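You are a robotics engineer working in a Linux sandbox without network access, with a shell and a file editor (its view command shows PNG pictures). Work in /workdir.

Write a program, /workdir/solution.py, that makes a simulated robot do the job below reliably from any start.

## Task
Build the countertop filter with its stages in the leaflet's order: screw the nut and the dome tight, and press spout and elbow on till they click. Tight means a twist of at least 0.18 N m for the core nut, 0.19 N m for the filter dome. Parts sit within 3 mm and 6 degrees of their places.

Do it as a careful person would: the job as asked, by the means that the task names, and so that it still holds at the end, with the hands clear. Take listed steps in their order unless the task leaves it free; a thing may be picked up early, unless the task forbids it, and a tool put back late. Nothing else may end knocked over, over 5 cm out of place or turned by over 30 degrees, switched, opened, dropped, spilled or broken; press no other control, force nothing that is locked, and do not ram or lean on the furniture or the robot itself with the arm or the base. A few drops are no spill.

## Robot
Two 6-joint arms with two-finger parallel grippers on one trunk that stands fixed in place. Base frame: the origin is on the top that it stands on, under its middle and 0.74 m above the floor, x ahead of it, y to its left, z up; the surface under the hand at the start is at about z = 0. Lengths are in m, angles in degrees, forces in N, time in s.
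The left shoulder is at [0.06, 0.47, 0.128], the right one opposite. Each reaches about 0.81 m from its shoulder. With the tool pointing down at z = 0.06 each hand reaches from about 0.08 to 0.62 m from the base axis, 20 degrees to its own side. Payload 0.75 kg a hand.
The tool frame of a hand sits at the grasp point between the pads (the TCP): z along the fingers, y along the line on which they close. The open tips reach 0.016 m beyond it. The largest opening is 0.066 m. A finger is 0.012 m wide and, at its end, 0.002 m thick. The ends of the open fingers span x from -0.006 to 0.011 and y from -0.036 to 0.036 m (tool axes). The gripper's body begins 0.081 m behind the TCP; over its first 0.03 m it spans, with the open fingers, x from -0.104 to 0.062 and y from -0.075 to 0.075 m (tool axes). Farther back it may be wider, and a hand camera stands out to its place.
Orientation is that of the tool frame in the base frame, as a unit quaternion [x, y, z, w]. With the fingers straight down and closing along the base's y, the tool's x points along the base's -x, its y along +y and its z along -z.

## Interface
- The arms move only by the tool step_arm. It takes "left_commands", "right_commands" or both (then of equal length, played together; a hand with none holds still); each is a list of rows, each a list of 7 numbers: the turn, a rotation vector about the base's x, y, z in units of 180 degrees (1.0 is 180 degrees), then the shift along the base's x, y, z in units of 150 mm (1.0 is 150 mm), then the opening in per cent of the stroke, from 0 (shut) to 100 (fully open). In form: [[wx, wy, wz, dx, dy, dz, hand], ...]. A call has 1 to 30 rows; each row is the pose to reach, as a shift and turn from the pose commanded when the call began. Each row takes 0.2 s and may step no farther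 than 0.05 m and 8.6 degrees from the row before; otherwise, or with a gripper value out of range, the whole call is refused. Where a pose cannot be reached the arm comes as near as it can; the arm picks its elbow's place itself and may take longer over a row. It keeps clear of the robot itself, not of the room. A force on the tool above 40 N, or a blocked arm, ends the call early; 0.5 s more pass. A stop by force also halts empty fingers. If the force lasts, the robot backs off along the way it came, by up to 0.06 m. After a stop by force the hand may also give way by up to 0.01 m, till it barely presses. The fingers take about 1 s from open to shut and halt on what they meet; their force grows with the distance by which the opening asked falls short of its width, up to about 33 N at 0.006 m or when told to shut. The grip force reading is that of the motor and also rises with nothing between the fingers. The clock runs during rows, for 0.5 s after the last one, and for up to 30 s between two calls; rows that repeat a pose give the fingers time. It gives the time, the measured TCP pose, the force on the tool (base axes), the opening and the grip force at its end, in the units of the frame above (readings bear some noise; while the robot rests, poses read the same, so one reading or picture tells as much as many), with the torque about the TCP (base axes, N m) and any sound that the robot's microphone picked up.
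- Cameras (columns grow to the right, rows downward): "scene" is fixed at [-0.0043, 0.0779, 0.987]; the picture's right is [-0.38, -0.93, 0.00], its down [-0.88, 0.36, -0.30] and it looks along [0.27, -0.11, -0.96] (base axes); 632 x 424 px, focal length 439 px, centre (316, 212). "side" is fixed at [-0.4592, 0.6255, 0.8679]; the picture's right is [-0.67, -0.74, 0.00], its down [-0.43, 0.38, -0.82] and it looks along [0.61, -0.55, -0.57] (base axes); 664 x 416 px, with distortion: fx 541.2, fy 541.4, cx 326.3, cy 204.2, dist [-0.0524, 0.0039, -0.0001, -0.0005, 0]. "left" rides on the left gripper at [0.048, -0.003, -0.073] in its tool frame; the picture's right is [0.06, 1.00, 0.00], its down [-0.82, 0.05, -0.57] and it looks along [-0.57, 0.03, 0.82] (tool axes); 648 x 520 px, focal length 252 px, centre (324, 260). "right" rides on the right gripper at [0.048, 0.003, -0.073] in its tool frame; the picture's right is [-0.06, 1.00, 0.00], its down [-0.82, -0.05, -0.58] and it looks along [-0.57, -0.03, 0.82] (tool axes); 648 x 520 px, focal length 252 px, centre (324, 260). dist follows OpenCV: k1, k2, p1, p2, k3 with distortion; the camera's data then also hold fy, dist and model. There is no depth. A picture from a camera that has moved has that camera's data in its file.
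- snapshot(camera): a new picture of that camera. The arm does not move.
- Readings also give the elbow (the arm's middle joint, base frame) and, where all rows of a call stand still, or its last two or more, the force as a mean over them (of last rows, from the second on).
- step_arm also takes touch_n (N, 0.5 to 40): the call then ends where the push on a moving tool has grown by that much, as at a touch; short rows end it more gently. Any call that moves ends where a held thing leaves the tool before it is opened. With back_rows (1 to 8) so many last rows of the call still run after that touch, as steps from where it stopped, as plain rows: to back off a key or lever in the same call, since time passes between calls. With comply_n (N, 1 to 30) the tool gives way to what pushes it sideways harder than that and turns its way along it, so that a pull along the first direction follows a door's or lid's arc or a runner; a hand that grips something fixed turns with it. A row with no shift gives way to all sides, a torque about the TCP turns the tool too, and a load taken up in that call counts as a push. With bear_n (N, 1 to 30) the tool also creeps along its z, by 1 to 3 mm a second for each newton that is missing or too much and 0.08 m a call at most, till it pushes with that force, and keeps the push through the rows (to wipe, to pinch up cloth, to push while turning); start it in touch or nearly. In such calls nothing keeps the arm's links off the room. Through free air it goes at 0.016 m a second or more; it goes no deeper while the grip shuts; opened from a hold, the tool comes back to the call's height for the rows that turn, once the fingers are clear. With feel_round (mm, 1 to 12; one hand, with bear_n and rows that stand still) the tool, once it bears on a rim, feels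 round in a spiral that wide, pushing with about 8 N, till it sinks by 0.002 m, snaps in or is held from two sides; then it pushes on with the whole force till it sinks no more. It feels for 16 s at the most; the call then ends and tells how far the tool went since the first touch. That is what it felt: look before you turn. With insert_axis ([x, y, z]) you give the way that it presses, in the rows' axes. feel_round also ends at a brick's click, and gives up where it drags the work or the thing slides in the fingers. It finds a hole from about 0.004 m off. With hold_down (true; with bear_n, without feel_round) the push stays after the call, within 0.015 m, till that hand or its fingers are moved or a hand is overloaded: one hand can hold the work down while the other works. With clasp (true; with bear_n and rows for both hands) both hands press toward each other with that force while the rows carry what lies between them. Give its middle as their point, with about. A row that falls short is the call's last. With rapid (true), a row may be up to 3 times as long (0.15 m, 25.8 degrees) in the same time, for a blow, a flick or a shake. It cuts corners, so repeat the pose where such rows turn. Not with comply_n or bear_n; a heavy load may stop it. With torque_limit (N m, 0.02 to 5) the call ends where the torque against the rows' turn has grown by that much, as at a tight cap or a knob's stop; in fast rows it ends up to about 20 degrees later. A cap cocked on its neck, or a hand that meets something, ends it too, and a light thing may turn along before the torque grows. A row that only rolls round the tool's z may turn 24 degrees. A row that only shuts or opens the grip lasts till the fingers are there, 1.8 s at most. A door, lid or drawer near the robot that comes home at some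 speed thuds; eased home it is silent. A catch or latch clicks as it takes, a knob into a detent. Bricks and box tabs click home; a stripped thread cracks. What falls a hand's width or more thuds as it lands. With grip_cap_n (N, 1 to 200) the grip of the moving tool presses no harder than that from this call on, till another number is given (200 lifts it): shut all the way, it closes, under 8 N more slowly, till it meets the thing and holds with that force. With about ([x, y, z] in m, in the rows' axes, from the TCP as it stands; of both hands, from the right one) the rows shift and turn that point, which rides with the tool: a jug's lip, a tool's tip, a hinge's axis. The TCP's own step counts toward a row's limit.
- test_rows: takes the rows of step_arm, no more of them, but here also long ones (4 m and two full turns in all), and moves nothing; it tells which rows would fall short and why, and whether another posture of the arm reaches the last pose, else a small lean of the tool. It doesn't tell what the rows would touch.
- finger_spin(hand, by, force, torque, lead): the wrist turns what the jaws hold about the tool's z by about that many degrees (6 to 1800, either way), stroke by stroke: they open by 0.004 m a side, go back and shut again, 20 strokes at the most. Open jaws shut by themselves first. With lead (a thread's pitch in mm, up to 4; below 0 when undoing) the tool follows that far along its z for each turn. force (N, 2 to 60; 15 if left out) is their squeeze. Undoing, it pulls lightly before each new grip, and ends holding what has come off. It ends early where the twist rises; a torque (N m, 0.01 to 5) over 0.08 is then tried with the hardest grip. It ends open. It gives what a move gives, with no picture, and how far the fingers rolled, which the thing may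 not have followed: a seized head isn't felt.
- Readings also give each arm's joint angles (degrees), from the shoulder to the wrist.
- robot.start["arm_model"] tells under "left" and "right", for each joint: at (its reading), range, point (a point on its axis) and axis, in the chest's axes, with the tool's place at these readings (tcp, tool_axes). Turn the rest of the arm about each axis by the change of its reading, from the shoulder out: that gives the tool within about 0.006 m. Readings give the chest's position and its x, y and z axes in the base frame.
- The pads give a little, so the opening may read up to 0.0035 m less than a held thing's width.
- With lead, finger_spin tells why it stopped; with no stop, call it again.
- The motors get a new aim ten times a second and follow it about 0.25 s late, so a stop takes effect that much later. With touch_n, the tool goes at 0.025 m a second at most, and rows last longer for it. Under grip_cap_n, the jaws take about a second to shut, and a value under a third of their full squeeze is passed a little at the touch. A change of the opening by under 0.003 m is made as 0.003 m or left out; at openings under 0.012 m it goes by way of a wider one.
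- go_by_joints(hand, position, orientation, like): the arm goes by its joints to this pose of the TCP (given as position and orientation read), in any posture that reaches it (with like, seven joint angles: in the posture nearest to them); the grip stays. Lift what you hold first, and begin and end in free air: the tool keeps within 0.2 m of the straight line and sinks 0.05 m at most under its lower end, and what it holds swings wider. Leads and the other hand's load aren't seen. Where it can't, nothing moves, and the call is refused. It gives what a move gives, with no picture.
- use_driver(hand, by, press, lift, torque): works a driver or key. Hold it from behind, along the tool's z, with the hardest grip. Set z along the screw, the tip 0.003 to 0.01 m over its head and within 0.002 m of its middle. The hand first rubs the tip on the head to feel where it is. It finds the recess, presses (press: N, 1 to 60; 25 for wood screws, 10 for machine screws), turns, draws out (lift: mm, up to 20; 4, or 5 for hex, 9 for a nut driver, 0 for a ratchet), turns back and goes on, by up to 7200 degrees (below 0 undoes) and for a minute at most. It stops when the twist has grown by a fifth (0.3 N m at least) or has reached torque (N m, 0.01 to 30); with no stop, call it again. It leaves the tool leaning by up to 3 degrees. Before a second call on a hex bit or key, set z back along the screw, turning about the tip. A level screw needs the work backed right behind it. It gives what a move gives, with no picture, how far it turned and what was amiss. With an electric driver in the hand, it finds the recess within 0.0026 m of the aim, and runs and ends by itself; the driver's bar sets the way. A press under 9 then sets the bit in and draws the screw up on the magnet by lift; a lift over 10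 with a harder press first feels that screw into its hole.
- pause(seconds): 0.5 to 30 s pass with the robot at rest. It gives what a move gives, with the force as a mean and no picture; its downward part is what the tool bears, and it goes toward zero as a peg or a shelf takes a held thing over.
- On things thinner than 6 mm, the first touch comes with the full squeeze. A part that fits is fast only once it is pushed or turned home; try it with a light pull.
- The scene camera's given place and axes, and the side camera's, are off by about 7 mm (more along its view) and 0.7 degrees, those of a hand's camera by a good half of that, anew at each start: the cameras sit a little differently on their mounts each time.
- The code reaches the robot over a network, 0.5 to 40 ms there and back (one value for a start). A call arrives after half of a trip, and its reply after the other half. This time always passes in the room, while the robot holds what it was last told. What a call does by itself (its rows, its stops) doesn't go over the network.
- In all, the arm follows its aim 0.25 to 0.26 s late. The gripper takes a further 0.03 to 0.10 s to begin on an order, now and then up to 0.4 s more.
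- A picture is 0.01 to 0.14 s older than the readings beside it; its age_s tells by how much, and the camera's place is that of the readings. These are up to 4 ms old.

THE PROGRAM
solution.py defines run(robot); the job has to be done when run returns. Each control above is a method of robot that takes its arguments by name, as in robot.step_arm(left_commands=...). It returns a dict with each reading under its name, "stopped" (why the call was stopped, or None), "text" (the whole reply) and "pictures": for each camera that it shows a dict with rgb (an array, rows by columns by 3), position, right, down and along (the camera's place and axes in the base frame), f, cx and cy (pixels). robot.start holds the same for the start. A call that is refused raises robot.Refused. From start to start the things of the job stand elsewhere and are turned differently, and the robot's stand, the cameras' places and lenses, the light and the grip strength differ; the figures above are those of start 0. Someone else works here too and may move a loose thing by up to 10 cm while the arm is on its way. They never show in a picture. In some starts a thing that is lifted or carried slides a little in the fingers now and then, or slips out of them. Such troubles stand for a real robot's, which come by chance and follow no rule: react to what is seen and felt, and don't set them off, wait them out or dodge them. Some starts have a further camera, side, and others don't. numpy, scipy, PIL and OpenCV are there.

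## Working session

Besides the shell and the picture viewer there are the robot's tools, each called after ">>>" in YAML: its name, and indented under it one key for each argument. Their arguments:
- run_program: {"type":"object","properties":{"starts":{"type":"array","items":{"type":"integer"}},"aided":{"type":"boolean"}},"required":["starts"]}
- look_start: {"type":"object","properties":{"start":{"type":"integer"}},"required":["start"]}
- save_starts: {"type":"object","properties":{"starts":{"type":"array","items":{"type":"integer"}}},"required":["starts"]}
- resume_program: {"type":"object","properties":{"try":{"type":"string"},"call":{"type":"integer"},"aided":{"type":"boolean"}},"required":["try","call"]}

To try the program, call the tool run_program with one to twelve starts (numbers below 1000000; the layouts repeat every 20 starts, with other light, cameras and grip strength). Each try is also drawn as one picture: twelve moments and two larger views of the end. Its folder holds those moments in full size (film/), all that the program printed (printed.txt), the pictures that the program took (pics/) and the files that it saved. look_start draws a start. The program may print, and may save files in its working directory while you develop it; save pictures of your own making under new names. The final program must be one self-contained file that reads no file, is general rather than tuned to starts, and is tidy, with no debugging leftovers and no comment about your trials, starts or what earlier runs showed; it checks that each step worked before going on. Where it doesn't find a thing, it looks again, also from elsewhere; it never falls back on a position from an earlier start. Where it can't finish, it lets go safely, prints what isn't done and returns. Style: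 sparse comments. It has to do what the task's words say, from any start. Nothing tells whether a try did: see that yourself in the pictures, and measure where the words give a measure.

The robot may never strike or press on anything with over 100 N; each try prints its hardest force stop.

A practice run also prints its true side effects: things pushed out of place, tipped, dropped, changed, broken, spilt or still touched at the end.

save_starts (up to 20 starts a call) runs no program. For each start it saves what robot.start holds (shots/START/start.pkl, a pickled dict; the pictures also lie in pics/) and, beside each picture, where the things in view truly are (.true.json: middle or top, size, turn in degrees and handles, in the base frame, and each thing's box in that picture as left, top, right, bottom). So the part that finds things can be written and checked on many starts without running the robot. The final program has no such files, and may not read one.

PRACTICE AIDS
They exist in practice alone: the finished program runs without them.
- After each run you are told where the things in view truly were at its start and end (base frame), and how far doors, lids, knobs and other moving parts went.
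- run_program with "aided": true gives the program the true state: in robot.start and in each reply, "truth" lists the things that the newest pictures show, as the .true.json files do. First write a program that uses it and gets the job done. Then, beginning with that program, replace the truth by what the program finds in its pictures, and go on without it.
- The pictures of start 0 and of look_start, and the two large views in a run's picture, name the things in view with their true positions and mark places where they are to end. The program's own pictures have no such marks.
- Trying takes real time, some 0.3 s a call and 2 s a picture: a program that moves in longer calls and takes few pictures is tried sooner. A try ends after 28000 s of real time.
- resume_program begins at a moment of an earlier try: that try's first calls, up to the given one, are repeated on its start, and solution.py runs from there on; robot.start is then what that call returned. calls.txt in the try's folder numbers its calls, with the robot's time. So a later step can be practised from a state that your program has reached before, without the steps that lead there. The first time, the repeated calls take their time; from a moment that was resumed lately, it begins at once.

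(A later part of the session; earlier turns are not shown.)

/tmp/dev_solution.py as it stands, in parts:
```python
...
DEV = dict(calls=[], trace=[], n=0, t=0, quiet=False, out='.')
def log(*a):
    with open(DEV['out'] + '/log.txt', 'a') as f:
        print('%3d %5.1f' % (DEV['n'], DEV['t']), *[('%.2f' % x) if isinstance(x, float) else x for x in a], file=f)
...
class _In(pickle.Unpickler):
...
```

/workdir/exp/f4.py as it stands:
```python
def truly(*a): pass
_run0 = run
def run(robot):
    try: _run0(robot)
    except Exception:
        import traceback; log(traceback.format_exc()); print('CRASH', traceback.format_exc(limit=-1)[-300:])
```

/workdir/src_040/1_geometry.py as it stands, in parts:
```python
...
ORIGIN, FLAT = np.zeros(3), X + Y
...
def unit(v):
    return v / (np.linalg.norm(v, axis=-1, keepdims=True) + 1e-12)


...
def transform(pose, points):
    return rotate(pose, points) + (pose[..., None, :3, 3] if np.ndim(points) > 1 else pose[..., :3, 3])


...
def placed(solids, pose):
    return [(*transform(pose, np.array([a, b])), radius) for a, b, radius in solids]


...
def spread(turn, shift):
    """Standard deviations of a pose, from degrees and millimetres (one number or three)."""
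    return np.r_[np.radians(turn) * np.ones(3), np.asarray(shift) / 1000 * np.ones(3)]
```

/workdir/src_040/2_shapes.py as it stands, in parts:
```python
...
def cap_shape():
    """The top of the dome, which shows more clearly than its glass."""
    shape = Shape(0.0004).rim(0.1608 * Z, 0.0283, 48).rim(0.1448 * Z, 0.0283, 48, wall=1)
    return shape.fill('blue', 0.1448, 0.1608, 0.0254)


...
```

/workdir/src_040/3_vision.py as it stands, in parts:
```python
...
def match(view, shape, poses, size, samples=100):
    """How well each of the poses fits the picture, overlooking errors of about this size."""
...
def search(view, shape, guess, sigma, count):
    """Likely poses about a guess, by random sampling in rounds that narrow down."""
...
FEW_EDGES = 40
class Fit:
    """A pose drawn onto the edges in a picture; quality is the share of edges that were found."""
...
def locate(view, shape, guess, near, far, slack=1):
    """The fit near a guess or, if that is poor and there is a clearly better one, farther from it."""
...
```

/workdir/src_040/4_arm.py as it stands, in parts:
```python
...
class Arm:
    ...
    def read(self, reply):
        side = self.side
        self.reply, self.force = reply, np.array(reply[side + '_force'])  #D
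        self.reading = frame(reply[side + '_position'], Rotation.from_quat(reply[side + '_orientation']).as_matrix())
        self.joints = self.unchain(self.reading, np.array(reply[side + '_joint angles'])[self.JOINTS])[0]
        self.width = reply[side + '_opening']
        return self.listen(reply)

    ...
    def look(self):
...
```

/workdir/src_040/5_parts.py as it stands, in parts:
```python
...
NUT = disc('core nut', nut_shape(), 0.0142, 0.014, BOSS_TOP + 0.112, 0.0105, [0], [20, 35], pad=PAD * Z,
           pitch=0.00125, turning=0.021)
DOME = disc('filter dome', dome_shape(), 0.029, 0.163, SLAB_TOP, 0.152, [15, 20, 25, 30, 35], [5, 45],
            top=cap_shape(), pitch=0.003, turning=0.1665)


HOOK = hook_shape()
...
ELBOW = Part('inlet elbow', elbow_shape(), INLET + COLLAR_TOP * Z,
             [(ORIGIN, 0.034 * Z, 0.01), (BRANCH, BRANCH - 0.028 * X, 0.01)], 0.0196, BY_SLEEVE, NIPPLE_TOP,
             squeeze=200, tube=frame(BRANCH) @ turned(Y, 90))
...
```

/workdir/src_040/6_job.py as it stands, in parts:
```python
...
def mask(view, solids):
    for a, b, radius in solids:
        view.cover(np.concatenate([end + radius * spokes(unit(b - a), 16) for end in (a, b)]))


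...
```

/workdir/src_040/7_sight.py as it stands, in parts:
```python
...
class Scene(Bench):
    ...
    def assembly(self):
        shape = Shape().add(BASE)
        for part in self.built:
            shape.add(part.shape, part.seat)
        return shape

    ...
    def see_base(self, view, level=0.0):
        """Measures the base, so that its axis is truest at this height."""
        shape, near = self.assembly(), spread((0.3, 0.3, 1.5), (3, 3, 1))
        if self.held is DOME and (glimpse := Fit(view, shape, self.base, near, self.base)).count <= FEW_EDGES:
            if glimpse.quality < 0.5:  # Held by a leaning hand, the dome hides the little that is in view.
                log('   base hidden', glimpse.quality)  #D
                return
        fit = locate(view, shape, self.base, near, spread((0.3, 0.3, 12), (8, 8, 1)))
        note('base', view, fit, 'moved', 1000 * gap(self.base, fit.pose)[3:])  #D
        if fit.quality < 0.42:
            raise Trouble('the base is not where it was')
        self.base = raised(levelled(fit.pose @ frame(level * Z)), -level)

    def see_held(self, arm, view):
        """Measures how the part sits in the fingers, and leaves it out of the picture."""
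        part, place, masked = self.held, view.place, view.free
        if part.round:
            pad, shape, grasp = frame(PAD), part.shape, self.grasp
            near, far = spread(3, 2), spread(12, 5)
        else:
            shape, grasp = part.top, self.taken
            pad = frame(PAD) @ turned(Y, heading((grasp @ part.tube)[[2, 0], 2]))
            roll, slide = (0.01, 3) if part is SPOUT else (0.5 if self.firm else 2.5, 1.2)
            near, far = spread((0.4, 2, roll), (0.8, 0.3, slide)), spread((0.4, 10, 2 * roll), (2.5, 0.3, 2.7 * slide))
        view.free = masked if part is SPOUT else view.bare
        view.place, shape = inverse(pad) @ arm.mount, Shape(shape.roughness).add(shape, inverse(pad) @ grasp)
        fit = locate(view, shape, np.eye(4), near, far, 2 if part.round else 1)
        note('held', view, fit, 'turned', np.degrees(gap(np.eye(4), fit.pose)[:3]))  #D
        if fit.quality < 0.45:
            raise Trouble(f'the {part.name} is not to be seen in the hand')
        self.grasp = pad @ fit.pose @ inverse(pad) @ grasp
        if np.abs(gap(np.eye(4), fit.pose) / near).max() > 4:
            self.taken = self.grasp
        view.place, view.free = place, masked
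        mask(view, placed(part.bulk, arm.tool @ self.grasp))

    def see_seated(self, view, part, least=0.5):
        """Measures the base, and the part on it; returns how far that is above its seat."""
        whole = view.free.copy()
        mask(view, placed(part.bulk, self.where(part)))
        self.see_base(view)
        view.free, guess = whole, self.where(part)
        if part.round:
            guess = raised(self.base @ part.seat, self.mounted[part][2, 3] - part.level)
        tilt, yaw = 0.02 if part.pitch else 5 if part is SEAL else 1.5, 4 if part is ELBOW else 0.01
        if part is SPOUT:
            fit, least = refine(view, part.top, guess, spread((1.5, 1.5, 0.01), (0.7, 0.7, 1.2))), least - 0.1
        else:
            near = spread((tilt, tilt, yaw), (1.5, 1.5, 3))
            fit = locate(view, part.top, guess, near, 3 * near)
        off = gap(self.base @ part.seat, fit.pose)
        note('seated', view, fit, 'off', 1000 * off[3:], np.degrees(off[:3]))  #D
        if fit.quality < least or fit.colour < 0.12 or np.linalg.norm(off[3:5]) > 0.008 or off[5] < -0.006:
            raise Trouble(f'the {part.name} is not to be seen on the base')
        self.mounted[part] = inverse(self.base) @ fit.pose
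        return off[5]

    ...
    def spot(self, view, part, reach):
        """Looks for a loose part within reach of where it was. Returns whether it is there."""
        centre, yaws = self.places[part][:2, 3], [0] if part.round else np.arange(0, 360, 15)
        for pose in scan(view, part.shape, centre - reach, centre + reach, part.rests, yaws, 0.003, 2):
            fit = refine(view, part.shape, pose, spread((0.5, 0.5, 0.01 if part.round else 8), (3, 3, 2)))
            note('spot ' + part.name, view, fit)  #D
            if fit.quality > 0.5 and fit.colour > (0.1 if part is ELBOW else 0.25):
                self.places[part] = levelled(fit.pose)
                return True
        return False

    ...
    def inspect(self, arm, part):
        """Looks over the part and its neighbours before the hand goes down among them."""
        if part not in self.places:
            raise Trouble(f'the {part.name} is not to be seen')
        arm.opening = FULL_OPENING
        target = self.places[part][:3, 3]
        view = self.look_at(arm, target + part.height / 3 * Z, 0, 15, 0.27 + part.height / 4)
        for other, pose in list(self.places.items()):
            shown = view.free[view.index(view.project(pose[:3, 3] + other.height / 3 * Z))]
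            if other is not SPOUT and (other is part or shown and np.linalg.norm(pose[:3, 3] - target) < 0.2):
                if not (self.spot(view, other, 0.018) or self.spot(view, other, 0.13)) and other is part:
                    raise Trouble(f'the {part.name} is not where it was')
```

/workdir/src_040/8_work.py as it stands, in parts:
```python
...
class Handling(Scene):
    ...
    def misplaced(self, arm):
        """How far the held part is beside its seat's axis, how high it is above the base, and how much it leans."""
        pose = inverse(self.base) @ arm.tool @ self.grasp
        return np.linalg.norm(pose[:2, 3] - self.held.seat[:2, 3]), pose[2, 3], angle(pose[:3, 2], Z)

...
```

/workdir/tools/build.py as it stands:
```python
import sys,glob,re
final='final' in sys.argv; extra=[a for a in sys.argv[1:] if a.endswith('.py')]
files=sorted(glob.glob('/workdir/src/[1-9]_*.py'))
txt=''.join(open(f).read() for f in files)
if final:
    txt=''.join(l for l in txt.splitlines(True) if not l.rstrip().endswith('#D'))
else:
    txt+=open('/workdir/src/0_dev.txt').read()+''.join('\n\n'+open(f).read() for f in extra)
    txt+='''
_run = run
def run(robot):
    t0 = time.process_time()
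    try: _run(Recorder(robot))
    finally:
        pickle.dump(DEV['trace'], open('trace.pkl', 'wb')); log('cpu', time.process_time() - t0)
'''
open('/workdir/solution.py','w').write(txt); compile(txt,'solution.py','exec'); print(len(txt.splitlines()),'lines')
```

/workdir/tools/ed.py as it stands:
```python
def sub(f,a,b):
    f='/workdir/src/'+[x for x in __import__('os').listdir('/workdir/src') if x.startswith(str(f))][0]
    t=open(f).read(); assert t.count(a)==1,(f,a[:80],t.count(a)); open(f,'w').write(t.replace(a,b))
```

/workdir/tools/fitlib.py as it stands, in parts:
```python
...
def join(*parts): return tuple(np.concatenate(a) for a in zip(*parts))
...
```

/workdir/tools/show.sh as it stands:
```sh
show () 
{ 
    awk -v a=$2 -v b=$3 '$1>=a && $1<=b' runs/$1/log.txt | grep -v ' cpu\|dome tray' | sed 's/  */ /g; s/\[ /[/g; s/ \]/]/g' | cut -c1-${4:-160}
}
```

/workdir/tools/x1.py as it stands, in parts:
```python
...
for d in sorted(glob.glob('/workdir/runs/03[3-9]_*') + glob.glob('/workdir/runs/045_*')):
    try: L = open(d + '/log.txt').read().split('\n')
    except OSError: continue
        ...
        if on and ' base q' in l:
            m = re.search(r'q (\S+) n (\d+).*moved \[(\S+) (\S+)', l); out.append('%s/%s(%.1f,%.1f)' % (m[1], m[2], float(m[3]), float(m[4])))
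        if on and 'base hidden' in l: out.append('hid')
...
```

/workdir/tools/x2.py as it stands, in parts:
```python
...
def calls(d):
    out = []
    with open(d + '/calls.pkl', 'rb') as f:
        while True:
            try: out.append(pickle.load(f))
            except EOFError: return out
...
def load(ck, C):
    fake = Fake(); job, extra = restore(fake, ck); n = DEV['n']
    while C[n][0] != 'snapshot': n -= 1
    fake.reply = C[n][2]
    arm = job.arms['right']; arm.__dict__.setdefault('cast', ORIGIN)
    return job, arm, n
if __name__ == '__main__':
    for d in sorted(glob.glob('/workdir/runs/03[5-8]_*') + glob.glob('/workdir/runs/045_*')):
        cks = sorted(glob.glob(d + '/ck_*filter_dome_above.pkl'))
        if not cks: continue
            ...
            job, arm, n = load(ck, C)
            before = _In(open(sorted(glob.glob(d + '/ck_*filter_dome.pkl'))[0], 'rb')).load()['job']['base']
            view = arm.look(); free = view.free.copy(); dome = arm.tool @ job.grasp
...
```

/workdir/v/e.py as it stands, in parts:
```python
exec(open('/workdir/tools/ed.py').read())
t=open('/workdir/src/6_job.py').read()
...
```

```bash
cd /workdir && cp -r src src_045 && cat tools/ed.py && python3 - <<'EOF'
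exec(open('/workdir/tools/ed.py').read())
sub(7, """        shape, near = self.assembly(), spread((0.3, 0.3, 1.5), (3, 3, 1))
        if self.held is DOME and (glimpse := Fit(view, shape, self.base, near, self.base)).count <= FEW_EDGES:
            if glimpse.quality < 0.5:  # Held by a leaning hand, the dome hides the little that is in view.
                log('   base hidden', glimpse.quality)  #D
                return
        fit = locate(view, shape, self.base, near, spread((0.3, 0.3, 12), (8, 8, 1)))
""", """        near, far = spread((0.3, 0.3, 1.5), (3, 3, 1)), spread((0.3, 0.3, 12), (8, 8, 1))
        fit = locate(view, self.assembly(), self.base, near, far)
""")
sub(7, """        mask(view, placed(part.bulk, arm.tool @ self.grasp))
""", """        mask(view, placed(DOME_CAP if part is DOME else part.bulk, arm.tool @ self.grasp))
""")
sub(7, '''"""Measures how the part sits in the fingers, and leaves it out of the picture."""''',
       '''"""Measures how the part sits in the fingers, and leaves it out of the picture, but for the dome's glass."""''')
sub(5, """            top=cap_shape(), pitch=0.003, turning=0.1665)
""", """            top=cap_shape(), pitch=0.003, turning=0.1665)
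DOME_CAP = [(0.14 * Z, 0.163 * Z, 0.029)]
""")
EOF
cat > tools/x3.py <<'EOF'
exec(open('/workdir/tools/x2.py').read().split("if __name__")[0])
part, parts = int(sys.argv[1]), int(sys.argv[2])
for d in sorted(glob.glob('/workdir/runs/03[5-8]_*') + glob.glob('/workdir/runs/045_*'))[part::parts]:
    cks = sorted(glob.glob(d + '/ck_*filter_dome_above.pkl'))
    if not cks: continue
    C = calls(d); L = open(d + '/log.txt').read().split('\n')
    for ck in cks[:1]:
        job, arm, n = load(ck, C); first = sorted(glob.glob(d + '/ck_*filter_dome.pkl'))[0]
        before = job.base = _In(open(first, 'rb')).load()['job']['base']; n0 = int(first.split('ck_')[1].split('_')[0])
        out = []
        for k in [int(l.split()[0]) for l in L if ' held q' in l and n0 < int(l.split()[0]) <= n]:
            arm.robot.reply = C[k][2]; DEV['n'] = k
            view = arm.look(); ahead = unit(view.place[:3, 2] * FLAT); side = np.cross(Z, ahead)
            try:
                job.see_held(arm, view); job.see_base(view, job.misplaced(arm)[1])
            except Trouble as t: out.append('TROUBLE ' + str(t)); continue
            last = [l for l in open('/tmp/x2/log.txt') if l.startswith('%3d' % k) and ' base q' in l][-1]
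            e = transform(job.base, 0.15 * Z) - transform(before, 0.15 * Z)
            out.append('%s/%s(%.1f,%.1f)' % (*re.search(r'q (\S+) n (\d+)', last).groups(), 1000 * e @ ahead, 1000 * e @ side))
        print(d[14:].replace('start', ''), ' '.join(out), flush=True)
EOF
rm -f /tmp/x2/log.txt; (OMP_NUM_THREADS=1 timeout 560 python3 tools/x3.py 0 2 > /tmp/x3a.txt 2>&1 &) ; OMP_NUM_THREADS=1 timeout 560 python3 tools/x3.py 1 2 > /tmp/x3b.txt 2>&1; sleep 15; sort /tmp/x3a.txt /tmp/x3b.txt; grep -c wide /tmp/x2/log.txt
```

```text
def sub(f,a,b):
    f='/workdir/src/'+[x for x in __import__('os').listdir('/workdir/src') if x.startswith(str(f))][0]
    t=open(f).read(); assert t.count(a)==1,(f,a[:80],t.count(a)); open(f,'w').write(t.replace(a,b))
035_23 0.71/672(-1.6,-0.8) 0.70/297(-1.0,-1.7) 0.67/301(-1.3,-1.5)
035_24 0.69/643(0.4,0.4) 0.70/280(0.4,1.3) 0.66/300(0.8,1.0)
035_26 0.72/649(0.3,1.9) 0.71/556(0.2,2.2) 0.71/555(0.2,2.2) 0.69/555(0.2,2.3) 0.68/562(0.3,2.1)
035_28 0.77/690(-0.3,-0.6) 0.73/602(-0.4,0.0)
035_29 0.72/652(2.1,-0.2) 0.65/425(0.4,-0.5) 0.65/418(-0.2,-0.7) 0.65/410(-0.2,-0.5) 0.67/354(0.0,-0.2)
035_32 0.72/703(-0.2,0.8) 0.67/536(0.5,0.7) 0.68/517(0.6,1.1) 0.67/521(0.5,1.0)
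035_35 0.79/556(0.6,-1.5) 0.69/579(-0.5,-2.2) 0.72/581(-0.7,-2.2) 0.72/578(-0.4,-1.9) 0.74/578(-0.3,-2.0)
035_39 0.72/689(-0.0,-1.9) 0.73/545(0.4,-2.2) 0.72/543(0.4,-2.4) 0.71/554(0.3,-2.6)
037_40 0.72/593(0.7,0.2) 0.70/593(-0.6,0.6) 0.70/594(-0.4,0.2) 0.72/591(-0.6,0.2) 0.71/590(-0.3,0.3)
037_41 0.67/597(2.2,-0.1) 0.63/585(0.6,-1.2) 0.61/579(0.4,-1.0) 0.62/568(0.0,-1.1) 0.65/562(0.3,-1.0)
037_42 0.74/672(0.5,0.6) 0.71/610(-0.1,1.6) 0.71/601(-0.1,2.0)
037_43 0.68/678(0.2,-0.4) 0.67/273(-0.1,-0.5)
037_44 0.68/635(0.2,-0.0) 0.63/313(-0.2,0.7) 0.63/310(-0.5,0.7) 0.70/307(-0.6,0.7)
037_45 0.77/560(-0.5,0.1) 0.66/558(-0.9,-0.8) 0.71/555(-0.9,-0.1) 0.70/553(-0.7,-0.2) 0.66/567(-0.6,-0.5)
037_46 0.69/522(-0.4,1.5) 0.66/357(-0.2,1.8) 0.62/387(0.1,1.8) 0.64/378(-0.3,1.7)
037_47 0.70/537(1.3,-0.7) 0.65/551(1.0,-0.9)
037_48 0.71/598(1.1,-0.0) 0.68/594(0.5,-0.0) 0.68/591(0.2,0.1) 0.69/593(0.1,0.2) 0.70/594(0.2,-0.3)
037_49 0.73/692(-0.9,-0.5) 0.71/520(-0.6,-0.8)
037_50 0.74/666(-0.4,0.4) 0.65/503(-0.4,0.5) 0.68/503(-0.5,0.4)
037_51 0.71/680(-0.7,0.4) 0.67/419(-0.7,1.0) 0.69/428(-0.5,1.0) 0.67/458(-0.3,1.6)
038_56 0.72/689(0.5,0.1) 0.67/556(-0.2,0.2) 0.66/561(-0.2,0.1) 0.69/560(-0.1,0.3) 0.66/562(-0.1,0.3)
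038_60 0.74/557(0.5,0.4) 0.66/572(-0.3,0.3) 0.68/595(-0.9,0.4)
038_63 0.62/555(-0.1,-1.3) 0.69/68(-0.4,-1.2) 0.63/546(-0.1,-1.6) 0.77/66(0.0,-1.2) 0.66/604(1.6,-1.6) 0.71/78(0.3,-1.9) 0.64/545(0.4,-1.5) 0.75/61(0.4,-1.6) 0.66/577(0.4,-1.6) 0.67/138(0.3,-1.6) 0.63/126(-0.2,-1.8) 0.67/141(-0.1,-1.5) 0.70/145(-0.4,-1.8)
038_70 0.74/680(0.7,0.3) 0.63/540(0.6,0.7)
045_202 0.76/567(1.0,1.0) 0.71/578(0.4,1.7) 0.70/577(0.2,1.8) 0.68/573(0.0,1.7) 0.71/579(0.7,1.8)
045_208 0.73/583(1.6,0.5) 0.65/582(0.4,0.8)
045_217 0.69/672(-1.6,-0.2) 0.68/208(0.2,-0.4) 0.67/204(-0.0,-0.1) 0.67/203(0.0,-0.2) 0.68/200(0.3,-0.1)
045_218 0.70/707(-0.1,-0.5) 0.67/514(0.3,-0.5) 0.65/517(-2.0,-0.4) 0.68/522(-0.1,-0.5) 0.66/520(0.3,-0.5)
045_227 0.73/539(1.8,-0.3) 0.68/573(0.3,-0.9) 0.66/573(0.5,-0.8) 0.64/576(-0.0,-0.9) 0.65/574(0.7,-0.5)
045_231 0.73/709(-0.0,0.0) 0.70/530(0.2,0.4) 0.72/512(-0.1,0.5) 0.72/504(-0.1,0.5) 0.73/499(0.1,0.3)
045_235 0.77/486(1.4,-1.0) 0.66/464(0.6,-2.1) 0.63/516(0.4,-1.7) 0.61/503(0.3,-1.9)
045_236 0.68/650(1.1,0.4) 0.68/314(0.2,0.4) 0.65/357(0.0,0.6)
045_240 0.69/683(-0.6,0.4) 0.70/599(0.1,0.6)
045_244 0.66/620(0.2,-0.4) 0.63/299(0.4,-0.1)
045_53 0.72/653(-0.2,0.6) 0.62/466(-0.3,0.7) 0.65/474(-1.0,0.6)
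0
```

```bash
cd /workdir && . tools/show.sh; show 045_start208 100 116 150 | grep -v "settle\|lower"; echo; show 045_start208 655 680 150 | grep -v "settle\|lower"; echo; show 045_start208 745 775 150 | grep -v "settle\|lower"; echo; show 045_start241 240 255 150 | grep -v "settle\|lower"; echo;  show 045_start241 333 346 150 | grep -v "settle\|lower"
```

```text
104 159.1 base q 0.89 n 211 c 0.61 [223.93 -75.86 -0.39] tilt [0.02 0.22] yaw 5.8 moved [-0.14 0.31 0.05]
104 159.1 seated q 0.78 n 74 c 0.31 [224.13 -75.94 36.98] tilt [0.02 -0.28] yaw 5.8 off [0.19 -0.08 -0.63] [0.28 0.02 -0.]
104 159.1 ===== sediment stage
104 159.1 travel left [295.79 166.23 193.07] margin 4.0 [27.08 150.9] 12
106 163.2 spot sediment stage q 0.84 n 125 c 0.75 [327.4 120.07 5.73] tilt [-0.14 0.08] yaw 0.0
106 163.2 spot carbon stage q 0.66 n 128 c 0.69 [396.5 183.71 3.62] tilt [0.1 0.04] yaw -0.0
106 163.2 spot mineral stage q 0.74 n 122 c 0.76 [238.93 118.93 6.88] tilt [0.02 0.09] yaw -0.0
106 163.2 spot stone stage q 0.68 n 80 c 0.72 [326.23 248.09 6.08] tilt [-0.15 -0.11] yaw -0.0
106 163.2 plan sediment stage [0 7] 0.00 2.41
106 163.2 travel left [326.34 117.15 51.43] margin 4.0 [151.6 13.6] 22
108 170.0 (wide search, near had 0.10)
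108 170.0 sediment stage q 0.35 n 94 c 0.26 [353.24 128.66 32.75] tilt [-0.6 4.29] yaw 0.0 moved [25.84 8.59 27.01]
108 170.0 TROUBLE the sediment stage is not where it was
112 175.5 travel left [200.1 460.2 288.] margin 19.2 [44.22 74.46] 21
114 180.5 base [224.15 -76.05 -0.] 4.93 [0.88, 0.88, 0.88] [0.07 -0.09 0.]
114 180.5 filter dome [386. -274.]
114 180.5 sediment stage [383. 104.]
114 180.5 alloy stage [242. 245.]
114 180.5 carbon stage [401. 179.]
114 180.5 mineral stage [242. 116.]
114 180.5 stone stage [332. 245.]
114 180.5 inlet elbow [260. -379.]
114 180.5 core nut [227. -319.]
114 180.5 pressure plate [230. -253.]
114 180.5 ===== sediment stage
114 180.5 travel left [349.87 147.1 191.09] margin 54.4 [79.42 149.68] 16
116 193.1 spot sediment stage q 0.88 n 125 c 0.80 [376.13 106.64 5.79] tilt [-0.12 0.09] yaw 0.0
116 193.1 spot carbon stage q 0.85 n 123 c 0.70 [400.27 183.96 -4.04] tilt [0.29 -0.08] yaw 0.0
116 193.1 spot mineral stage q 0.84 n 62 c 0.78 [239.24 117.3 4.49] tilt [0.06 0.03] yaw -0.0
116 193.1 plan sediment stage [0 6] 0.00 2.41
116 193.1 travel left [374.57 103.94 51.49] margin 4.0 [147.9 13.6] 19

655 997.3 see spout: the spout is not to be seen
655 997.3 travel right [362.62 -424.76 293.74] margin 24.3 [118.96 49.3] 20
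657 1002.8 spot spout q 0.54 n 156 c 0.66 [377.28 -393.29 4.1] tilt [-3.44 -0.64] yaw -90.4 hook 0.56 lead 0.03 [-91.45 -90.37]
657 1002.8 travel right [367.61 -396.91 298.08] margin 21.4 [46.41 84.32] 9
659 1007.3 see spout: the spout is not to be seen
659 1007.3 travel right [288.96 -442.44 268.89] margin 4.0 [84.36 10.55] 7
661 1010.2 spot spout q 0.84 n 166 c 0.71 [379.36 -387.36 4.58] tilt [-3.1 -0.58] yaw -92.2 hook 0.61 lead 0.12 [-91.75 -91.57 -92.22]
661 1010.2 plan spout [206] 5.00 10.12
661 1010.2 travel right [357.71 -388.61 169.32] margin 4.0 [10.59 30.99] 25
663 1021.9 spout q 0.51 n 114 c 0.25 [380.36 -384.6 2.68] tilt [-2.59 -1.56] yaw -91.9 moved [1. 2.76 -1.9]
663 1021.9 TROUBLE the spout is not where it was
667 1027.5 travel right [200.1 -459.8 288.] margin 1.9 [53.96 25.2] 29
669 1034.1 base [218.55 -73.4 -0.01] 2.84 [0.52, 0.52, 0.34] [0.07 -0.09 0.]
669 1034.1 inlet elbow [260. -379.]
669 1034.1 ===== spout
669 1034.1 travel right [380.73 -387.53 281.82] margin 4.0 [25.76 95.15] 8
671 1066.9 spot inlet elbow q 0.73 n 75 c 0.55 [257.19 -396.52 3.03] tilt [0.09 -0.15] yaw -93.5
671 1066.9 travel right [354.3 -386.21 297.25] margin 42.8 [95.53 97.33] 5
673 1069.1 see spout: the spout is not to be seen
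673 1069.1 travel right [309.16 -437.1 277.67] margin 4.0 [96.65 14.55] 9
675 1072.4 travel right [314.78 -311.36 268.85] margin 4.0 [16.05 127.19] 17
677 1077.1 see spout: the spout is not to be seen
677 1077.1 travel right [362.7 -425.15 293.67] margin 23.9 [122.02 48.9] 20
679 1082.7 spot spout q 0.82 n 158 c 0.63 [378.45 -388.1 4.11] tilt [-2.95 -0.22] yaw -92.3 hook 0.70 lead 0.15 [-91.45 -92.27]
679 1082.7 plan spout [206] 5.00 10.12
679 1082.7 travel right [357.24 -388.32 168.91] margin 6.0 [47.04 30.99] 20

747 1201.0 held q 0.87 n 62 c 0.25 [0.34 -0.24 1.57] tilt [-4.06 0.58] yaw 0.0 turned [-0.58 -4.06 -0.]
747 1201.0 base q 0.52 n 503 c 0.07 [219.13 -73.59 -0.03] tilt [-0.1 -0.19] yaw 2.1 moved [0.26 0.07 0.1]
747 1201.0 misplaced [0.14 42.3 0.3]
754 1211.5 held q 0.85 n 62 c 0.25 [0.29 -0.28 1.49] tilt [-3.6 0.5] yaw 0.0 turned [-0.5 -3.6 -0.]
754 1211.5 base q 0.54 n 511 c 0.07 [218.8 -73.66 0.23] tilt [0.29 -0.36] yaw 2.3 moved [-0.75 1.57 0.26]
754 1211.5 misplaced [0.86 30.21 0.23]
758 1218.5 base q 0.42 n 536 c 0.06 [218.94 -73.13 -0.29] tilt [-0.15 -0.57] yaw 2.1 moved [-0.01 0.72 -0.52]
758 1218.5 TROUBLE the base is not where it was
762 1226.1 travel right [200.1 -459.8 288.] margin 4.0 [38.42 25.2] 16
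764 1230.1 base [218.54 -73.36 -0.01] 2.88 [0.49, 0.49, 0.4] [0.07 -0.09 0.]
764 1230.1 inlet elbow [260. -397.]
764 1230.1 travel right [242.96 -157.26 317.04] margin 3.9 [26.14 121.46] 14
766 1263.6 base q 0.62 n 671 c 0.07 [219.66 -73.49 0.4] tilt [-0.27 0.4] yaw 2.2 moved [1.11 -0.13 0.41]
766 1263.6 seated q 0.67 n 117 c 0.12 [281.94 -92.42 34.18] tilt [-0.93 -2.81] yaw 2.2 off [-0.46 -1.38 4.37] [2.81 -0.93 -0.]
766 1263.6 travel right [239.26 -129.31 319.72] margin 75.4 [115.59 115.39] 5
768 1268.5 base q 0.49 n 646 c 0.07 [219.74 -72.54 -0.58] tilt [-0.13 -0.23] yaw 2.3 moved [0.09 0.95 -0.99]
768 1268.5 travel right [273.6 -145.75 315.36] margin 91.0 [117. 121.53] 8
770 1274.2 base q 0.68 n 718 c 0.08 [219.1 -73. -0.57] tilt [-0.28 0.17] yaw 2.5 moved [-0.64 -0.46 0.01]
770 1274.2 spot spout q 0.59 n 135 c 0.12 [282.34 -90.34 29.82] tilt [-0.59 -4.3] yaw 0.6 hook 0.69 lead 0.13 [0.85 0.59]
770 1274.2 travel right [227.74 -136.88 309.79] margin 72.1 [122.44 107.36] 8
772 1281.2 base q 0.59 n 661 c 0.07 [219.26 -72.48 -0.88] tilt [0.01 -0.08] yaw 2.2 moved [0.16 0.52 -0.31]
772 1281.2 spot spout q 0.74 n 167 c 0.12 [282.27 -89.64 29.64] tilt [0.05 -5.31] yaw 1.0 hook 0.69 lead 0.20 [0.85 0.59 1.01]
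772 1281.2 askew 1.36
772 1281.2 ===== spout loose
772 1281.2 come to spout right [1.38 2.14]
772 1281.2 travel right [317.74 -109.8 113.39] margin 4.0 [110.23 23.27] 27
774 1293.2 base q 0.69 n 400 c 0.16 [217.56 -73.96 0.05] tilt [-0.36 -0.1] yaw 2.2 moved [-1.71 -1.48 0.93]
774 1293.2 seated q 0.79 n 120 c 0.41 [279.9 -91.38 32.16] tilt [-0.19 -5.75] yaw 0.8 off [-0.36 0.23 2.7] [5.76 -0.13 -1.34]

241 352.4 base q 0.81 n 370 c 0.27 [343.95 -106.97 0.18] tilt [0.12 -0.41] yaw -155.0 moved [0.07 1.96 1.29]
241 352.4 seated q 0.86 n 125 c 0.54 [343.83 -108.55 101.82] tilt [0.66 0.75] yaw -155.0 off [-0.12 -1.58 -0.36] [-0.75 0.66 0.]
241 352.4 ===== stone stage
241 352.4 travel left [304.23 261.23 197.53] margin 4.0 [21.21 131.05] 13
243 357.0 spot stone stage q 0.79 n 125 c 0.69 [347.6 217.06 4.41] tilt [-0.01 0.1] yaw 0.0
243 357.0 plan stone stage [0 19] 0.00 2.06
243 357.0 travel left [350.67 217.6 50.1] margin 4.0 [134.34 13.6] 22
245 363.0 (wide search, near had 0.03)
245 363.0 stone stage q 0.34 n 103 c 0.27 [339.64 202.92 36.46] tilt [1.9 -2.19] yaw 0.1 moved [-7.97 -14.14 32.05]
245 363.0 TROUBLE the stone stage is not where it was
249 368.2 travel left [199.9 459.9 287.9] margin 14.0 [38.95 74.37] 29
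251 374.8 base [344.26 -107.96 0.18] -154.89 [0.88, 0.88, 0.88] [-0.04 0.01 -0.38]
251 374.8 filter dome [392. -295.]
251 374.8 stone stage [431. 233.]
251 374.8 inlet elbow [284. -412.]
251 374.8 core nut [242. -358.]
251 374.8 pressure plate [236. -292.]
251 374.8 ===== stone stage
251 374.8 travel left [382.32 268.04 197.18] margin 54.7 [79.67 144.89] 11
253 387.0 spot stone stage q 0.78 n 125 c 0.70 [432.85 229.71 6.5] tilt [-0.25 0.09] yaw 0.0
253 387.0 plan stone stage [0 8] 0.00 1.93
253 387.0 travel left [432.31 226.65 52.2] margin 4.0 [141.75 13.6] 20
255 392.6 stone stage q 0.88 n 122 c 0.72 [433.57 230.95 5.21] tilt [-0.22 -0.26] yaw 0.0 moved [0.72 1.23 -1.29]

335 520.4 base q 0.76 n 373 c 0.21 [343.94 -106.59 0.15] tilt [0.18 0.11] yaw -154.8 moved [0.48 0.56 0.19]
335 520.4 seated q 0.83 n 83 c 0.72 [344.33 -106.8 141.07] tilt [0.19 1.] yaw -154.8 off [0.39 -0.21 -1.09] [-1. 0.19 -0.]
335 520.4 ===== core nut
335 520.4 travel right [228.58 -412.76 190.54] margin 4.0 [31.54 14.04] 16
337 525.5 spot inlet elbow q 0.84 n 89 c 0.36 [281.58 -427.36 3.65] tilt [-0.15 0.16] yaw -86.4
337 525.5 spot core nut q 0.84 n 88 c 0.14 [240.17 -355.99 4.5] tilt [-0.07 -0.14] yaw -0.0
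337 525.5 spot core nut q 0.45 n 88 c 0.15 [237.62 -363.75 6.23] tilt [0.08 0.1] yaw -0.0
337 525.5 spot core nut q 0.83 n 88 c 0.14 [240.17 -356.04 4.57] tilt [-0.07 -0.13] yaw -0.0
337 525.5 spot core nut q 0.22 n 58 c 0.09 [183.99 -437.69 4.05] tilt [-0.01 -0.] yaw -0.0
337 525.5 TROUBLE the core nut is not where it was
341 530.9 travel right [199.9 -460.1 287.9] margin 1.3 [28.04 24.9] 14
343 534.5 base [344.38 -107.86 0.15] -154.91 [0.86, 0.86, 0.86] [-0.04 0.01 -0.38]
343 534.5 filter dome [392. -295.]
343 534.5 inlet elbow [284. -412.]
343 534.5 core nut [242. -358.]
343 534.5 ===== core nut
343 534.5 travel right [228.51 -415.35 189.41] margin 1.6 [24.78 12.62] 14
345 545.7 spot inlet elbow q 0.82 n 92 c 0.31 [281.43 -427.29 4.08] tilt [0.02 -0.06] yaw -86.3
345 545.7 spot core nut q 0.81 n 88 c 0.14 [240.3 -356.04 4.36] tilt [-0.05 -0.12] yaw -0.0
345 545.7 spot core nut q 0.40 n 87 c 0.13 [237.48 -364.79 6.01] tilt [0.07 0.04] yaw -0.0
345 545.7 spot core nut q 0.84 n 88 c 0.14 [240.32 -356.01 4.33] tilt [-0.06 -0.12] yaw -0.0
345 545.7 spot core nut q 0.21 n 48 c 0.10 [185.51 -452.73 3.92] tilt [0.01 -0.] yaw 0.0
345 545.7 TROUBLE the core nut is not where it was
```

```bash
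cd /workdir && cat > tools/x4.py <<'EOF'
import glob,re
R=[]
for f in glob.glob('/workdir/runs/03[4-8]_*/log.txt')+glob.glob('/workdir/runs/04*/log.txt'):
    cur='?'
    for l in open(f):
        m=re.search(r'===== (core seal|\w+ stage|pressure plate|core nut|filter dome|spout|inlet elbow)',l)
        if m: cur=m[1]
        m=re.match(r' *(\d+) +[\d.]+ seated q ([\d.]+) n (\d+) c ([\d.]+).*off (\[.*?\])',l)
        if m: R.append((round(float(m[2])*float(m[4]),3),m[2],m[4],cur,f.split('/')[-2]+':'+m[1],re.sub(' +',' ',m[5])))
for r in sorted(R)[:30]: print(*r)
EOF
python3 tools/x4.py
```

```text
0.009 0.31 0.03 core seal 034_start24:91 [-4.21 -0.84 -1.59]
0.01 0.33 0.03 core nut 045_start241:365 [-0.71 1.16 -2.15]
0.01 0.33 0.03 core nut 045_start241:393 [-0.71 1.2 -2.53]
0.011 0.38 0.03 core nut 045_start241:379 [-1. 0.71 -3.43]
0.011 0.38 0.03 core seal 034_start24:79 [0.15 0.58 2.48]
0.012 0.30 0.04 core nut 045_start241:361 [-0.56 0.5 1.67]
0.013 0.32 0.04 core nut 045_start241:389 [-0.17 0.22 1.6 ]
0.013 0.42 0.03 core seal 034_start24:95 [ 0.89 -0.19 2.05]
0.014 0.34 0.04 core nut 045_start241:375 [0.05 0.18 1.33]
0.014 0.35 0.04 core nut 045_start241:363 [0.48 0.15 0.11]
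0.014 0.35 0.04 core nut 045_start241:391 [0.43 0. 0.67]
0.015 0.51 0.03 core seal 034_start24:93 [ -0.51 -11.74 141.77]
0.016 0.26 0.06 inlet elbow 034_start29:805 [ 0.38 -2.28 -5.74]
0.016 0.39 0.04 core nut 045_start241:377 [0.53 0.22 0.83]
0.017 0.56 0.03 inlet elbow 034_start29:803 [ -0.27 0.52 -10.34]
0.017 0.57 0.03 inlet elbow 034_start29:819 [-1.89 -2.81 -4. ]
0.019 0.19 0.10 filter dome 038_start63:556 [-0.48 0.01 30.6 ]
0.019 0.31 0.06 inlet elbow 034_start29:821 [ 0.35 -2.2 -6.97]
0.022 0.55 0.04 filter dome 045_start227:792 [ -8.38 12.74 -18.82]
0.023 0.26 0.09 filter dome 038_start63:560 [-2.02 2.89 15.44]
0.023 0.33 0.07 filter dome 038_start63:558 [-0.85 -1.01 10.07]
0.025 0.83 0.03 carbon stage 034_start28:169 [ 0.49 -1.36 -20.27]
0.029 0.48 0.06 filter dome 045_start227:790 [ -1.61 -10.52 -26.87]
0.033 0.33 0.10 filter dome 045_start227:788 [ 10.25 -14.14 82. ]
0.034 0.38 0.09 inlet elbow 034_start29:823 [-0.41 0.31 -7.51]
0.034 0.48 0.07 carbon stage 034_start28:173 [ 0.43 0.14 -0.44]
0.045 0.45 0.10 carbon stage 034_start28:183 [1.14 2.8 0.12]
0.048 0.23 0.21 carbon stage 034_start28:189 [-1.48 -0.05 83.39]
0.066 0.35 0.19 carbon stage 034_start28:179 [ 3.16 -6.51 104.29]
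0.072 0.45 0.16 inlet elbow 034_start29:807 [ -8.13 0.52 -15.47]
```

```bash
cd /workdir && python3 - <<'EOF'
exec(open('/workdir/tools/ed.py').read())
sub(7, """        if fit.quality < least or fit.colour < 0.12 or np.linalg.norm(off[3:5]) > 0.008 or off[5] < -0.006:
""", """        shown = fit.quality >= least and fit.quality * fit.colour > 0.055
        if not shown or np.linalg.norm(off[3:5]) > 0.008 or off[5] < -0.006:
""")
sub(7, "(0.1 if part is ELBOW else 0.25):", "(0.08 if part in (NUT, ELBOW) else 0.25):")
sub(7, """ and other is part:
                    raise Trouble""", """ and other is part:
                    self.shunned.append(arm.tool)
                    raise Trouble""")
EOF
grep -h "spot inlet elbow\|spot core nut" runs/03[4-8]_*/log.txt runs/04*/log.txt | awk '{for(i=1;i<=NF;i++) if($i=="q") print $(i+1), $(i+5), $4,$5}' | sort -n | awk '$1<0.68' | tr '\n' ';'; echo; python3 tools/build.py exp/f4.py && time python3 tools/sim.py 13 | tail -5
```

```text
0.21 0.10 core nut;0.22 0.09 core nut;0.22 0.09 core nut;0.26 0.10 core nut;0.27 0.28 inlet elbow;0.29 0.10 core nut;0.30 0.09 core nut;0.30 0.71 inlet elbow;0.30 0.75 inlet elbow;0.31 0.27 inlet elbow;0.33 0.26 inlet elbow;0.33 0.36 inlet elbow;0.33 0.39 inlet elbow;0.34 0.35 inlet elbow;0.35 0.54 inlet elbow;0.35 0.74 inlet elbow;0.36 0.49 inlet elbow;0.37 0.55 inlet elbow;0.38 0.08 core nut;0.38 0.50 inlet elbow;0.40 0.13 core nut;0.40 0.13 core nut;0.42 0.12 core nut;0.43 0.57 inlet elbow;0.45 0.15 core nut;0.46 0.63 inlet elbow;0.47 0.15 core nut;0.48 0.64 inlet elbow;0.49 0.57 inlet elbow;0.50 0.63 inlet elbow;0.51 0.56 inlet elbow;0.51 0.56 inlet elbow;0.51 0.59 inlet elbow;0.51 0.63 inlet elbow;0.51 0.69 inlet elbow;0.52 0.59 inlet elbow;0.53 0.49 inlet elbow;0.53 0.68 inlet elbow;0.53 0.71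 inlet elbow;0.54 0.59 inlet elbow;0.54 0.63 inlet elbow;0.55 0.54 inlet elbow;0.55 0.58 inlet elbow;0.55 0.62 inlet elbow;0.55 0.65 inlet elbow;0.56 0.55 inlet elbow;0.56 0.55 inlet elbow;0.56 0.57 inlet elbow;0.56 0.58 inlet elbow;0.56 0.60 inlet elbow;0.56 0.65 inlet elbow;0.57 0.57 inlet elbow;0.58 0.60 inlet elbow;0.58 0.60 inlet elbow;0.59 0.51 inlet elbow;0.59 0.58 inlet elbow;0.59 0.60 inlet elbow;0.59 0.64 inlet elbow;0.59 0.65 inlet elbow;0.60 0.61 inlet elbow;0.60 0.64 inlet elbow;0.60 0.74 inlet elbow;0.61 0.58 inlet elbow;0.61 0.59 inlet elbow;0.61 0.60 inlet elbow;0.62 0.42 inlet elbow;0.62 0.51 inlet elbow;0.62 0.54 inlet elbow;0.62 0.62 inlet elbow;0.62 0.65 inlet elbow;0.62 0.68 inlet elbow;0.63 0.59 inlet elbow;0.63 0.63 inlet elbow;0.64 0.48 inlet elbow;0.65 0.60 inlet elbow;0.66 0.54 inlet elbow;0.66 0.74 inlet elbow;0.67 0.68 inlet elbow;
1930 lines
13 calls 384 t 673 cpu 28 tight ['D333:17', 'D339:30'] plans 7.49 3.43 []
real	0m30.499s
user	0m27.638s
sys	0m0.977s
```

>>> run_program:
  starts: [241,227,202,45]

```text
start 241: the program ran to its end; ended at 1089 s after 671 calls; force stops 0; side effects: none; picture: runs/046_start241/film.png
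truly, at the start (base frame, m): filter base middle [0.337, -0.115, 0.082], turned -154.0 degrees; core seal middle [0.285, 0.145, 0.014], turned 90.0 degrees; sediment stage middle [0.335, 0.08, 0.014], turned 90.0 degrees; alloy stage middle [0.245, 0.21, 0.014], turned 90.0 degrees; carbon stage middle [0.405, 0.145, 0.014], turned 90.0 degrees; mineral stage middle [0.245, 0.08, 0.014], turned 90.0 degrees; stone stage middle [0.335, 0.21, 0.014], turned 90.0 degrees; pressure plate middle [0.23, -0.3, 0.016], turned 95.0 degrees; core nut middle [0.236, -0.365, 0.011], turned -85.0 degrees; filter dome middle [0.385, -0.3, 0.086], turned -85.0 degrees; spout middle [0.368, -0.413, 0.075], turned -84.0 degrees; inlet elbow middle [0.277, -0.427, 0.021], turned -85.0 degrees; stage tray middle [0.33, 0.145, 0.007], turned -90.0 degrees; dome tray middle [0.32, -0.357, 0.016], turned -85.0 degrees; countertop filter leaflet middle [0.587, -0.102, 0.133], turned -91.0 degrees; red tea towel middle [0.336, 0.375, 0.022], its own corners [[0.376, 0.357, 0.001], [0.431, 0.288, 0.044], [0.276, 0.351, 0.001], [0.336, 0.492, 0.001]], 21% lying open
truly, at the end (base frame, m): filter base middle [0.336, -0.113, 0.082], turned -159.0 degrees; core seal middle [0.336, -0.112, 0.04], turned -164.0 degrees; sediment stage middle [0.336, -0.113, 0.052], turned 178.0 degrees; alloy stage middle [0.336, -0.112, 0.072], turned -175.0 degrees; carbon stage middle [0.336, -0.112, 0.092], turned -44.0 degrees; mineral stage middle [0.336, -0.113, 0.112], turned -154.0 degrees; stone stage middle [0.336, -0.112, 0.132], turned -174.0 degrees; pressure plate middle [0.336, -0.113, 0.146], turned 91.0 degrees; core nut middle [0.336, -0.113, 0.157], turned -136.0 degrees; filter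 dome middle [0.336, -0.113, 0.106], turned -6.0 degrees; spout middle [0.259, -0.094, 0.102], turned -152.0 degrees; inlet elbow middle [0.409, -0.105, 0.047], turned -159.0 degrees; red tea towel middle [0.336, 0.375, 0.022], its own corners [[0.376, 0.357, 0.001], [0.431, 0.288, 0.044], [0.276, 0.351, 0.001], [0.336, 0.492, 0.001]], 21% lying open; dome tray middle [0.321, -0.356, 0.016], turned -84.0 degrees; stage tray middle [0.33, 0.144, 0.007], turned -90.0 degrees

start 227: the program ran to its end; ended at 1137 s after 730 calls; force stops 0; side effects: none; picture: runs/046_start227/film.png
truly, at the start (base frame, m): filter base middle [0.221, -0.039, 0.082], turned -111.0 degrees; core seal middle [0.285, 0.195, 0.014], turned 90.0 degrees; sediment stage middle [0.335, 0.13, 0.014], turned 90.0 degrees; alloy stage middle [0.245, 0.26, 0.014], turned 90.0 degrees; carbon stage middle [0.405, 0.195, 0.014], turned 90.0 degrees; mineral stage middle [0.245, 0.13, 0.014], turned 90.0 degrees; stone stage middle [0.335, 0.26, 0.014], turned 90.0 degrees; pressure plate middle [0.22, -0.253, 0.016], turned 91.0 degrees; core nut middle [0.221, -0.318, 0.011], turned -89.0 degrees; filter dome middle [0.375, -0.266, 0.086], turned -89.0 degrees; spout middle [0.348, -0.377, 0.075], turned -89.0 degrees; inlet elbow middle [0.256, -0.383, 0.021], turned -89.0 degrees; stage tray middle [0.33, 0.195, 0.007], turned -90.0 degrees; countertop filter leaflet middle [0.581, -0.103, 0.133], turned -91.0 degrees; red tea towel middle [0.336, 0.425, 0.022], its own corners [[0.376, 0.407, 0.001], [0.431, 0.338, 0.044], [0.276, 0.401, 0.001], [0.336, 0.542, 0.001]], 21% lying open; dome tray middle [0.306, -0.317, 0.016], turned -89.0 degrees
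truly, at the end (base frame, m): filter base middle [0.22, -0.04, 0.082], turned -110.0 degrees; core seal middle [0.22, -0.039, 0.04], turned -19.0 degrees; sediment stage middle [0.22, -0.039, 0.052], turned -21.0 degrees; alloy stage middle [0.221, -0.039, 0.072], turned -30.0 degrees; carbon stage middle [0.221, -0.039, 0.092], turned -69.0 degrees; mineral stage middle [0.22, -0.039, 0.112], turned -40.0 degrees; stone stage middle [0.221, -0.039, 0.132], turned -71.0 degrees; pressure plate middle [0.221, -0.039, 0.146], turned 112.0 degrees; core nut middle [0.22, -0.04, 0.157], turned -65.0 degrees; filter dome middle [0.22, -0.04, 0.106], turned 18.0 degrees; spout middle [0.156, -0.082, 0.102], turned -110.0 degrees; inlet elbow middle [0.263, 0.02, 0.047], turned -106.0 degrees; red tea towel middle [0.336, 0.425, 0.022], its own corners [[0.376, 0.407, 0.001], [0.431, 0.338, 0.044], [0.276, 0.401, 0.001], [0.336, 0.542, 0.001]], 21% lying open; dome tray middle [0.306, -0.317, 0.016], turned -89.0 degrees; stage tray middle [0.33, 0.195, 0.007], turned -90.0 degrees

start 202: the program ran to its end; ended at 1172 s after 753 calls; force stops 0; side effects: none; picture: runs/046_start202/film.png
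truly, at the start (base frame, m): filter base middle [0.182, -0.033, 0.082], turned -22.0 degrees; core seal middle [0.235, 0.245, 0.014], turned 90.0 degrees; sediment stage middle [0.285, 0.18, 0.014], turned 90.0 degrees; alloy stage middle [0.195, 0.31, 0.014], turned 90.0 degrees; carbon stage middle [0.355, 0.245, 0.014], turned 90.0 degrees; mineral stage middle [0.195, 0.18, 0.014], turned 90.0 degrees; stone stage middle [0.285, 0.31, 0.014], turned 90.0 degrees; pressure plate middle [0.195, -0.19, 0.016], turned 90.0 degrees; core nut middle [0.195, -0.255, 0.011], turned -90.0 degrees; filter dome middle [0.35, -0.205, 0.086], turned -90.0 degrees; spout middle [0.322, -0.315, 0.075], turned -90.0 degrees; inlet elbow middle [0.23, -0.321, 0.021], turned -90.0 degrees; countertop filter leaflet middle [0.546, 0.043, 0.133], turned -90.0 degrees; stage tray middle [0.28, 0.245, 0.007], turned -90.0 degrees; dome tray middle [0.28, -0.255, 0.016], turned -90.0 degrees; red tea towel middle [0.286, 0.475, 0.022], its own corners [[0.327, 0.457, 0.001], [0.381, 0.388, 0.044], [0.226, 0.451, 0.001], [0.287, 0.592, 0.001]], 21% lying open
truly, at the end (base frame, m): filter base middle [0.176, -0.031, 0.082], turned -21.0 degrees; core seal middle [0.175, -0.031, 0.04], turned -130.0 degrees; sediment stage middle [0.176, -0.031, 0.052], turned -41.0 degrees; alloy stage middle [0.176, -0.031, 0.072], turned -19.0 degrees; carbon stage middle [0.176, -0.031, 0.092], turned -60.0 degrees; mineral stage middle [0.175, -0.031, 0.112], turned -39.0 degrees; stone stage middle [0.175, -0.031, 0.132], turned -68.0 degrees; pressure plate middle [0.176, -0.031, 0.146], turned 100.0 degrees; core nut middle [0.176, -0.031, 0.157], turned -93.0 degrees; filter dome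 middle [0.176, -0.031, 0.106], turned -42.0 degrees; spout middle [0.217, -0.096, 0.102], turned -21.0 degrees; inlet elbow middle [0.116, 0.013, 0.047], turned -21.0 degrees; red tea towel middle [0.286, 0.475, 0.022], its own corners [[0.327, 0.457, 0.001], [0.381, 0.388, 0.044], [0.226, 0.451, 0.001], [0.287, 0.592, 0.001]], 21% lying open; stage tray middle [0.28, 0.245, 0.007], turned -90.0 degrees; dome tray middle [0.279, -0.256, 0.016], turned -90.0 degrees

start 45: the program ran to its end; ended at 1152 s after 738 calls; force stops 0; side effects: none; picture: runs/046_start45/film.png
truly, at the start (base frame, m): filter base middle [0.255, -0.07, 0.082], turned 84.0 degrees; core seal middle [0.286, 0.186, 0.014], turned 91.0 degrees; sediment stage middle [0.338, 0.122, 0.014], turned 91.0 degrees; alloy stage middle [0.245, 0.25, 0.014], turned 91.0 degrees; carbon stage middle [0.406, 0.188, 0.014], turned 91.0 degrees; mineral stage middle [0.248, 0.12, 0.014], turned 91.0 degrees; stone stage middle [0.335, 0.252, 0.014], turned 91.0 degrees; pressure plate middle [0.234, -0.253, 0.016], turned 95.0 degrees; core nut middle [0.239, -0.317, 0.011], turned -85.0 degrees; filter dome middle [0.39, -0.254, 0.086], turned -85.0 degrees; spout middle [0.371, -0.366, 0.075], turned -85.0 degrees; inlet elbow middle [0.28, -0.38, 0.021], turned -85.0 degrees; stage tray middle [0.331, 0.187, 0.007], turned -89.0 degrees; dome tray middle [0.324, -0.31, 0.016], turned -85.0 degrees; countertop filter leaflet middle [0.586, -0.034, 0.133], turned -88.0 degrees; red tea towel middle [0.336, 0.425, 0.022], its own corners [[0.376, 0.407, 0.001], [0.431, 0.338, 0.044], [0.276, 0.401, 0.001], [0.336, 0.542, 0.001]], 21% lying open
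truly, at the end (base frame, m): filter base middle [0.252, -0.069, 0.082], turned 82.0 degrees; core seal middle [0.251, -0.069, 0.04], turned -21.0 degrees; sediment stage middle [0.251, -0.069, 0.052], turned -31.0 degrees; alloy stage middle [0.251, -0.069, 0.072], turned -58.0 degrees; carbon stage middle [0.251, -0.069, 0.092], turned -60.0 degrees; mineral stage middle [0.251, -0.069, 0.112], turned -53.0 degrees; stone stage middle [0.252, -0.069, 0.132], turned -70.0 degrees; pressure plate middle [0.252, -0.069, 0.146], turned 103.0 degrees; core nut middle [0.252, -0.069, 0.157], turned -89.0 degrees; filter dome middle [0.252, -0.069, 0.106], turned -50.0 degrees; spout middle [0.306, -0.014, 0.102], turned 83.0 degrees; inlet elbow middle [0.222, -0.136, 0.047], turned 82.0 degrees; red tea towel middle [0.336, 0.425, 0.022], its own corners [[0.376, 0.407, 0.001], [0.431, 0.338, 0.044], [0.276, 0.401, 0.001], [0.336, 0.542, 0.001]], 21% lying open; dome tray middle [0.323, -0.31, 0.016], turned -85.0 degrees; stage tray middle [0.331, 0.188, 0.007], turned -89.0 degrees
```

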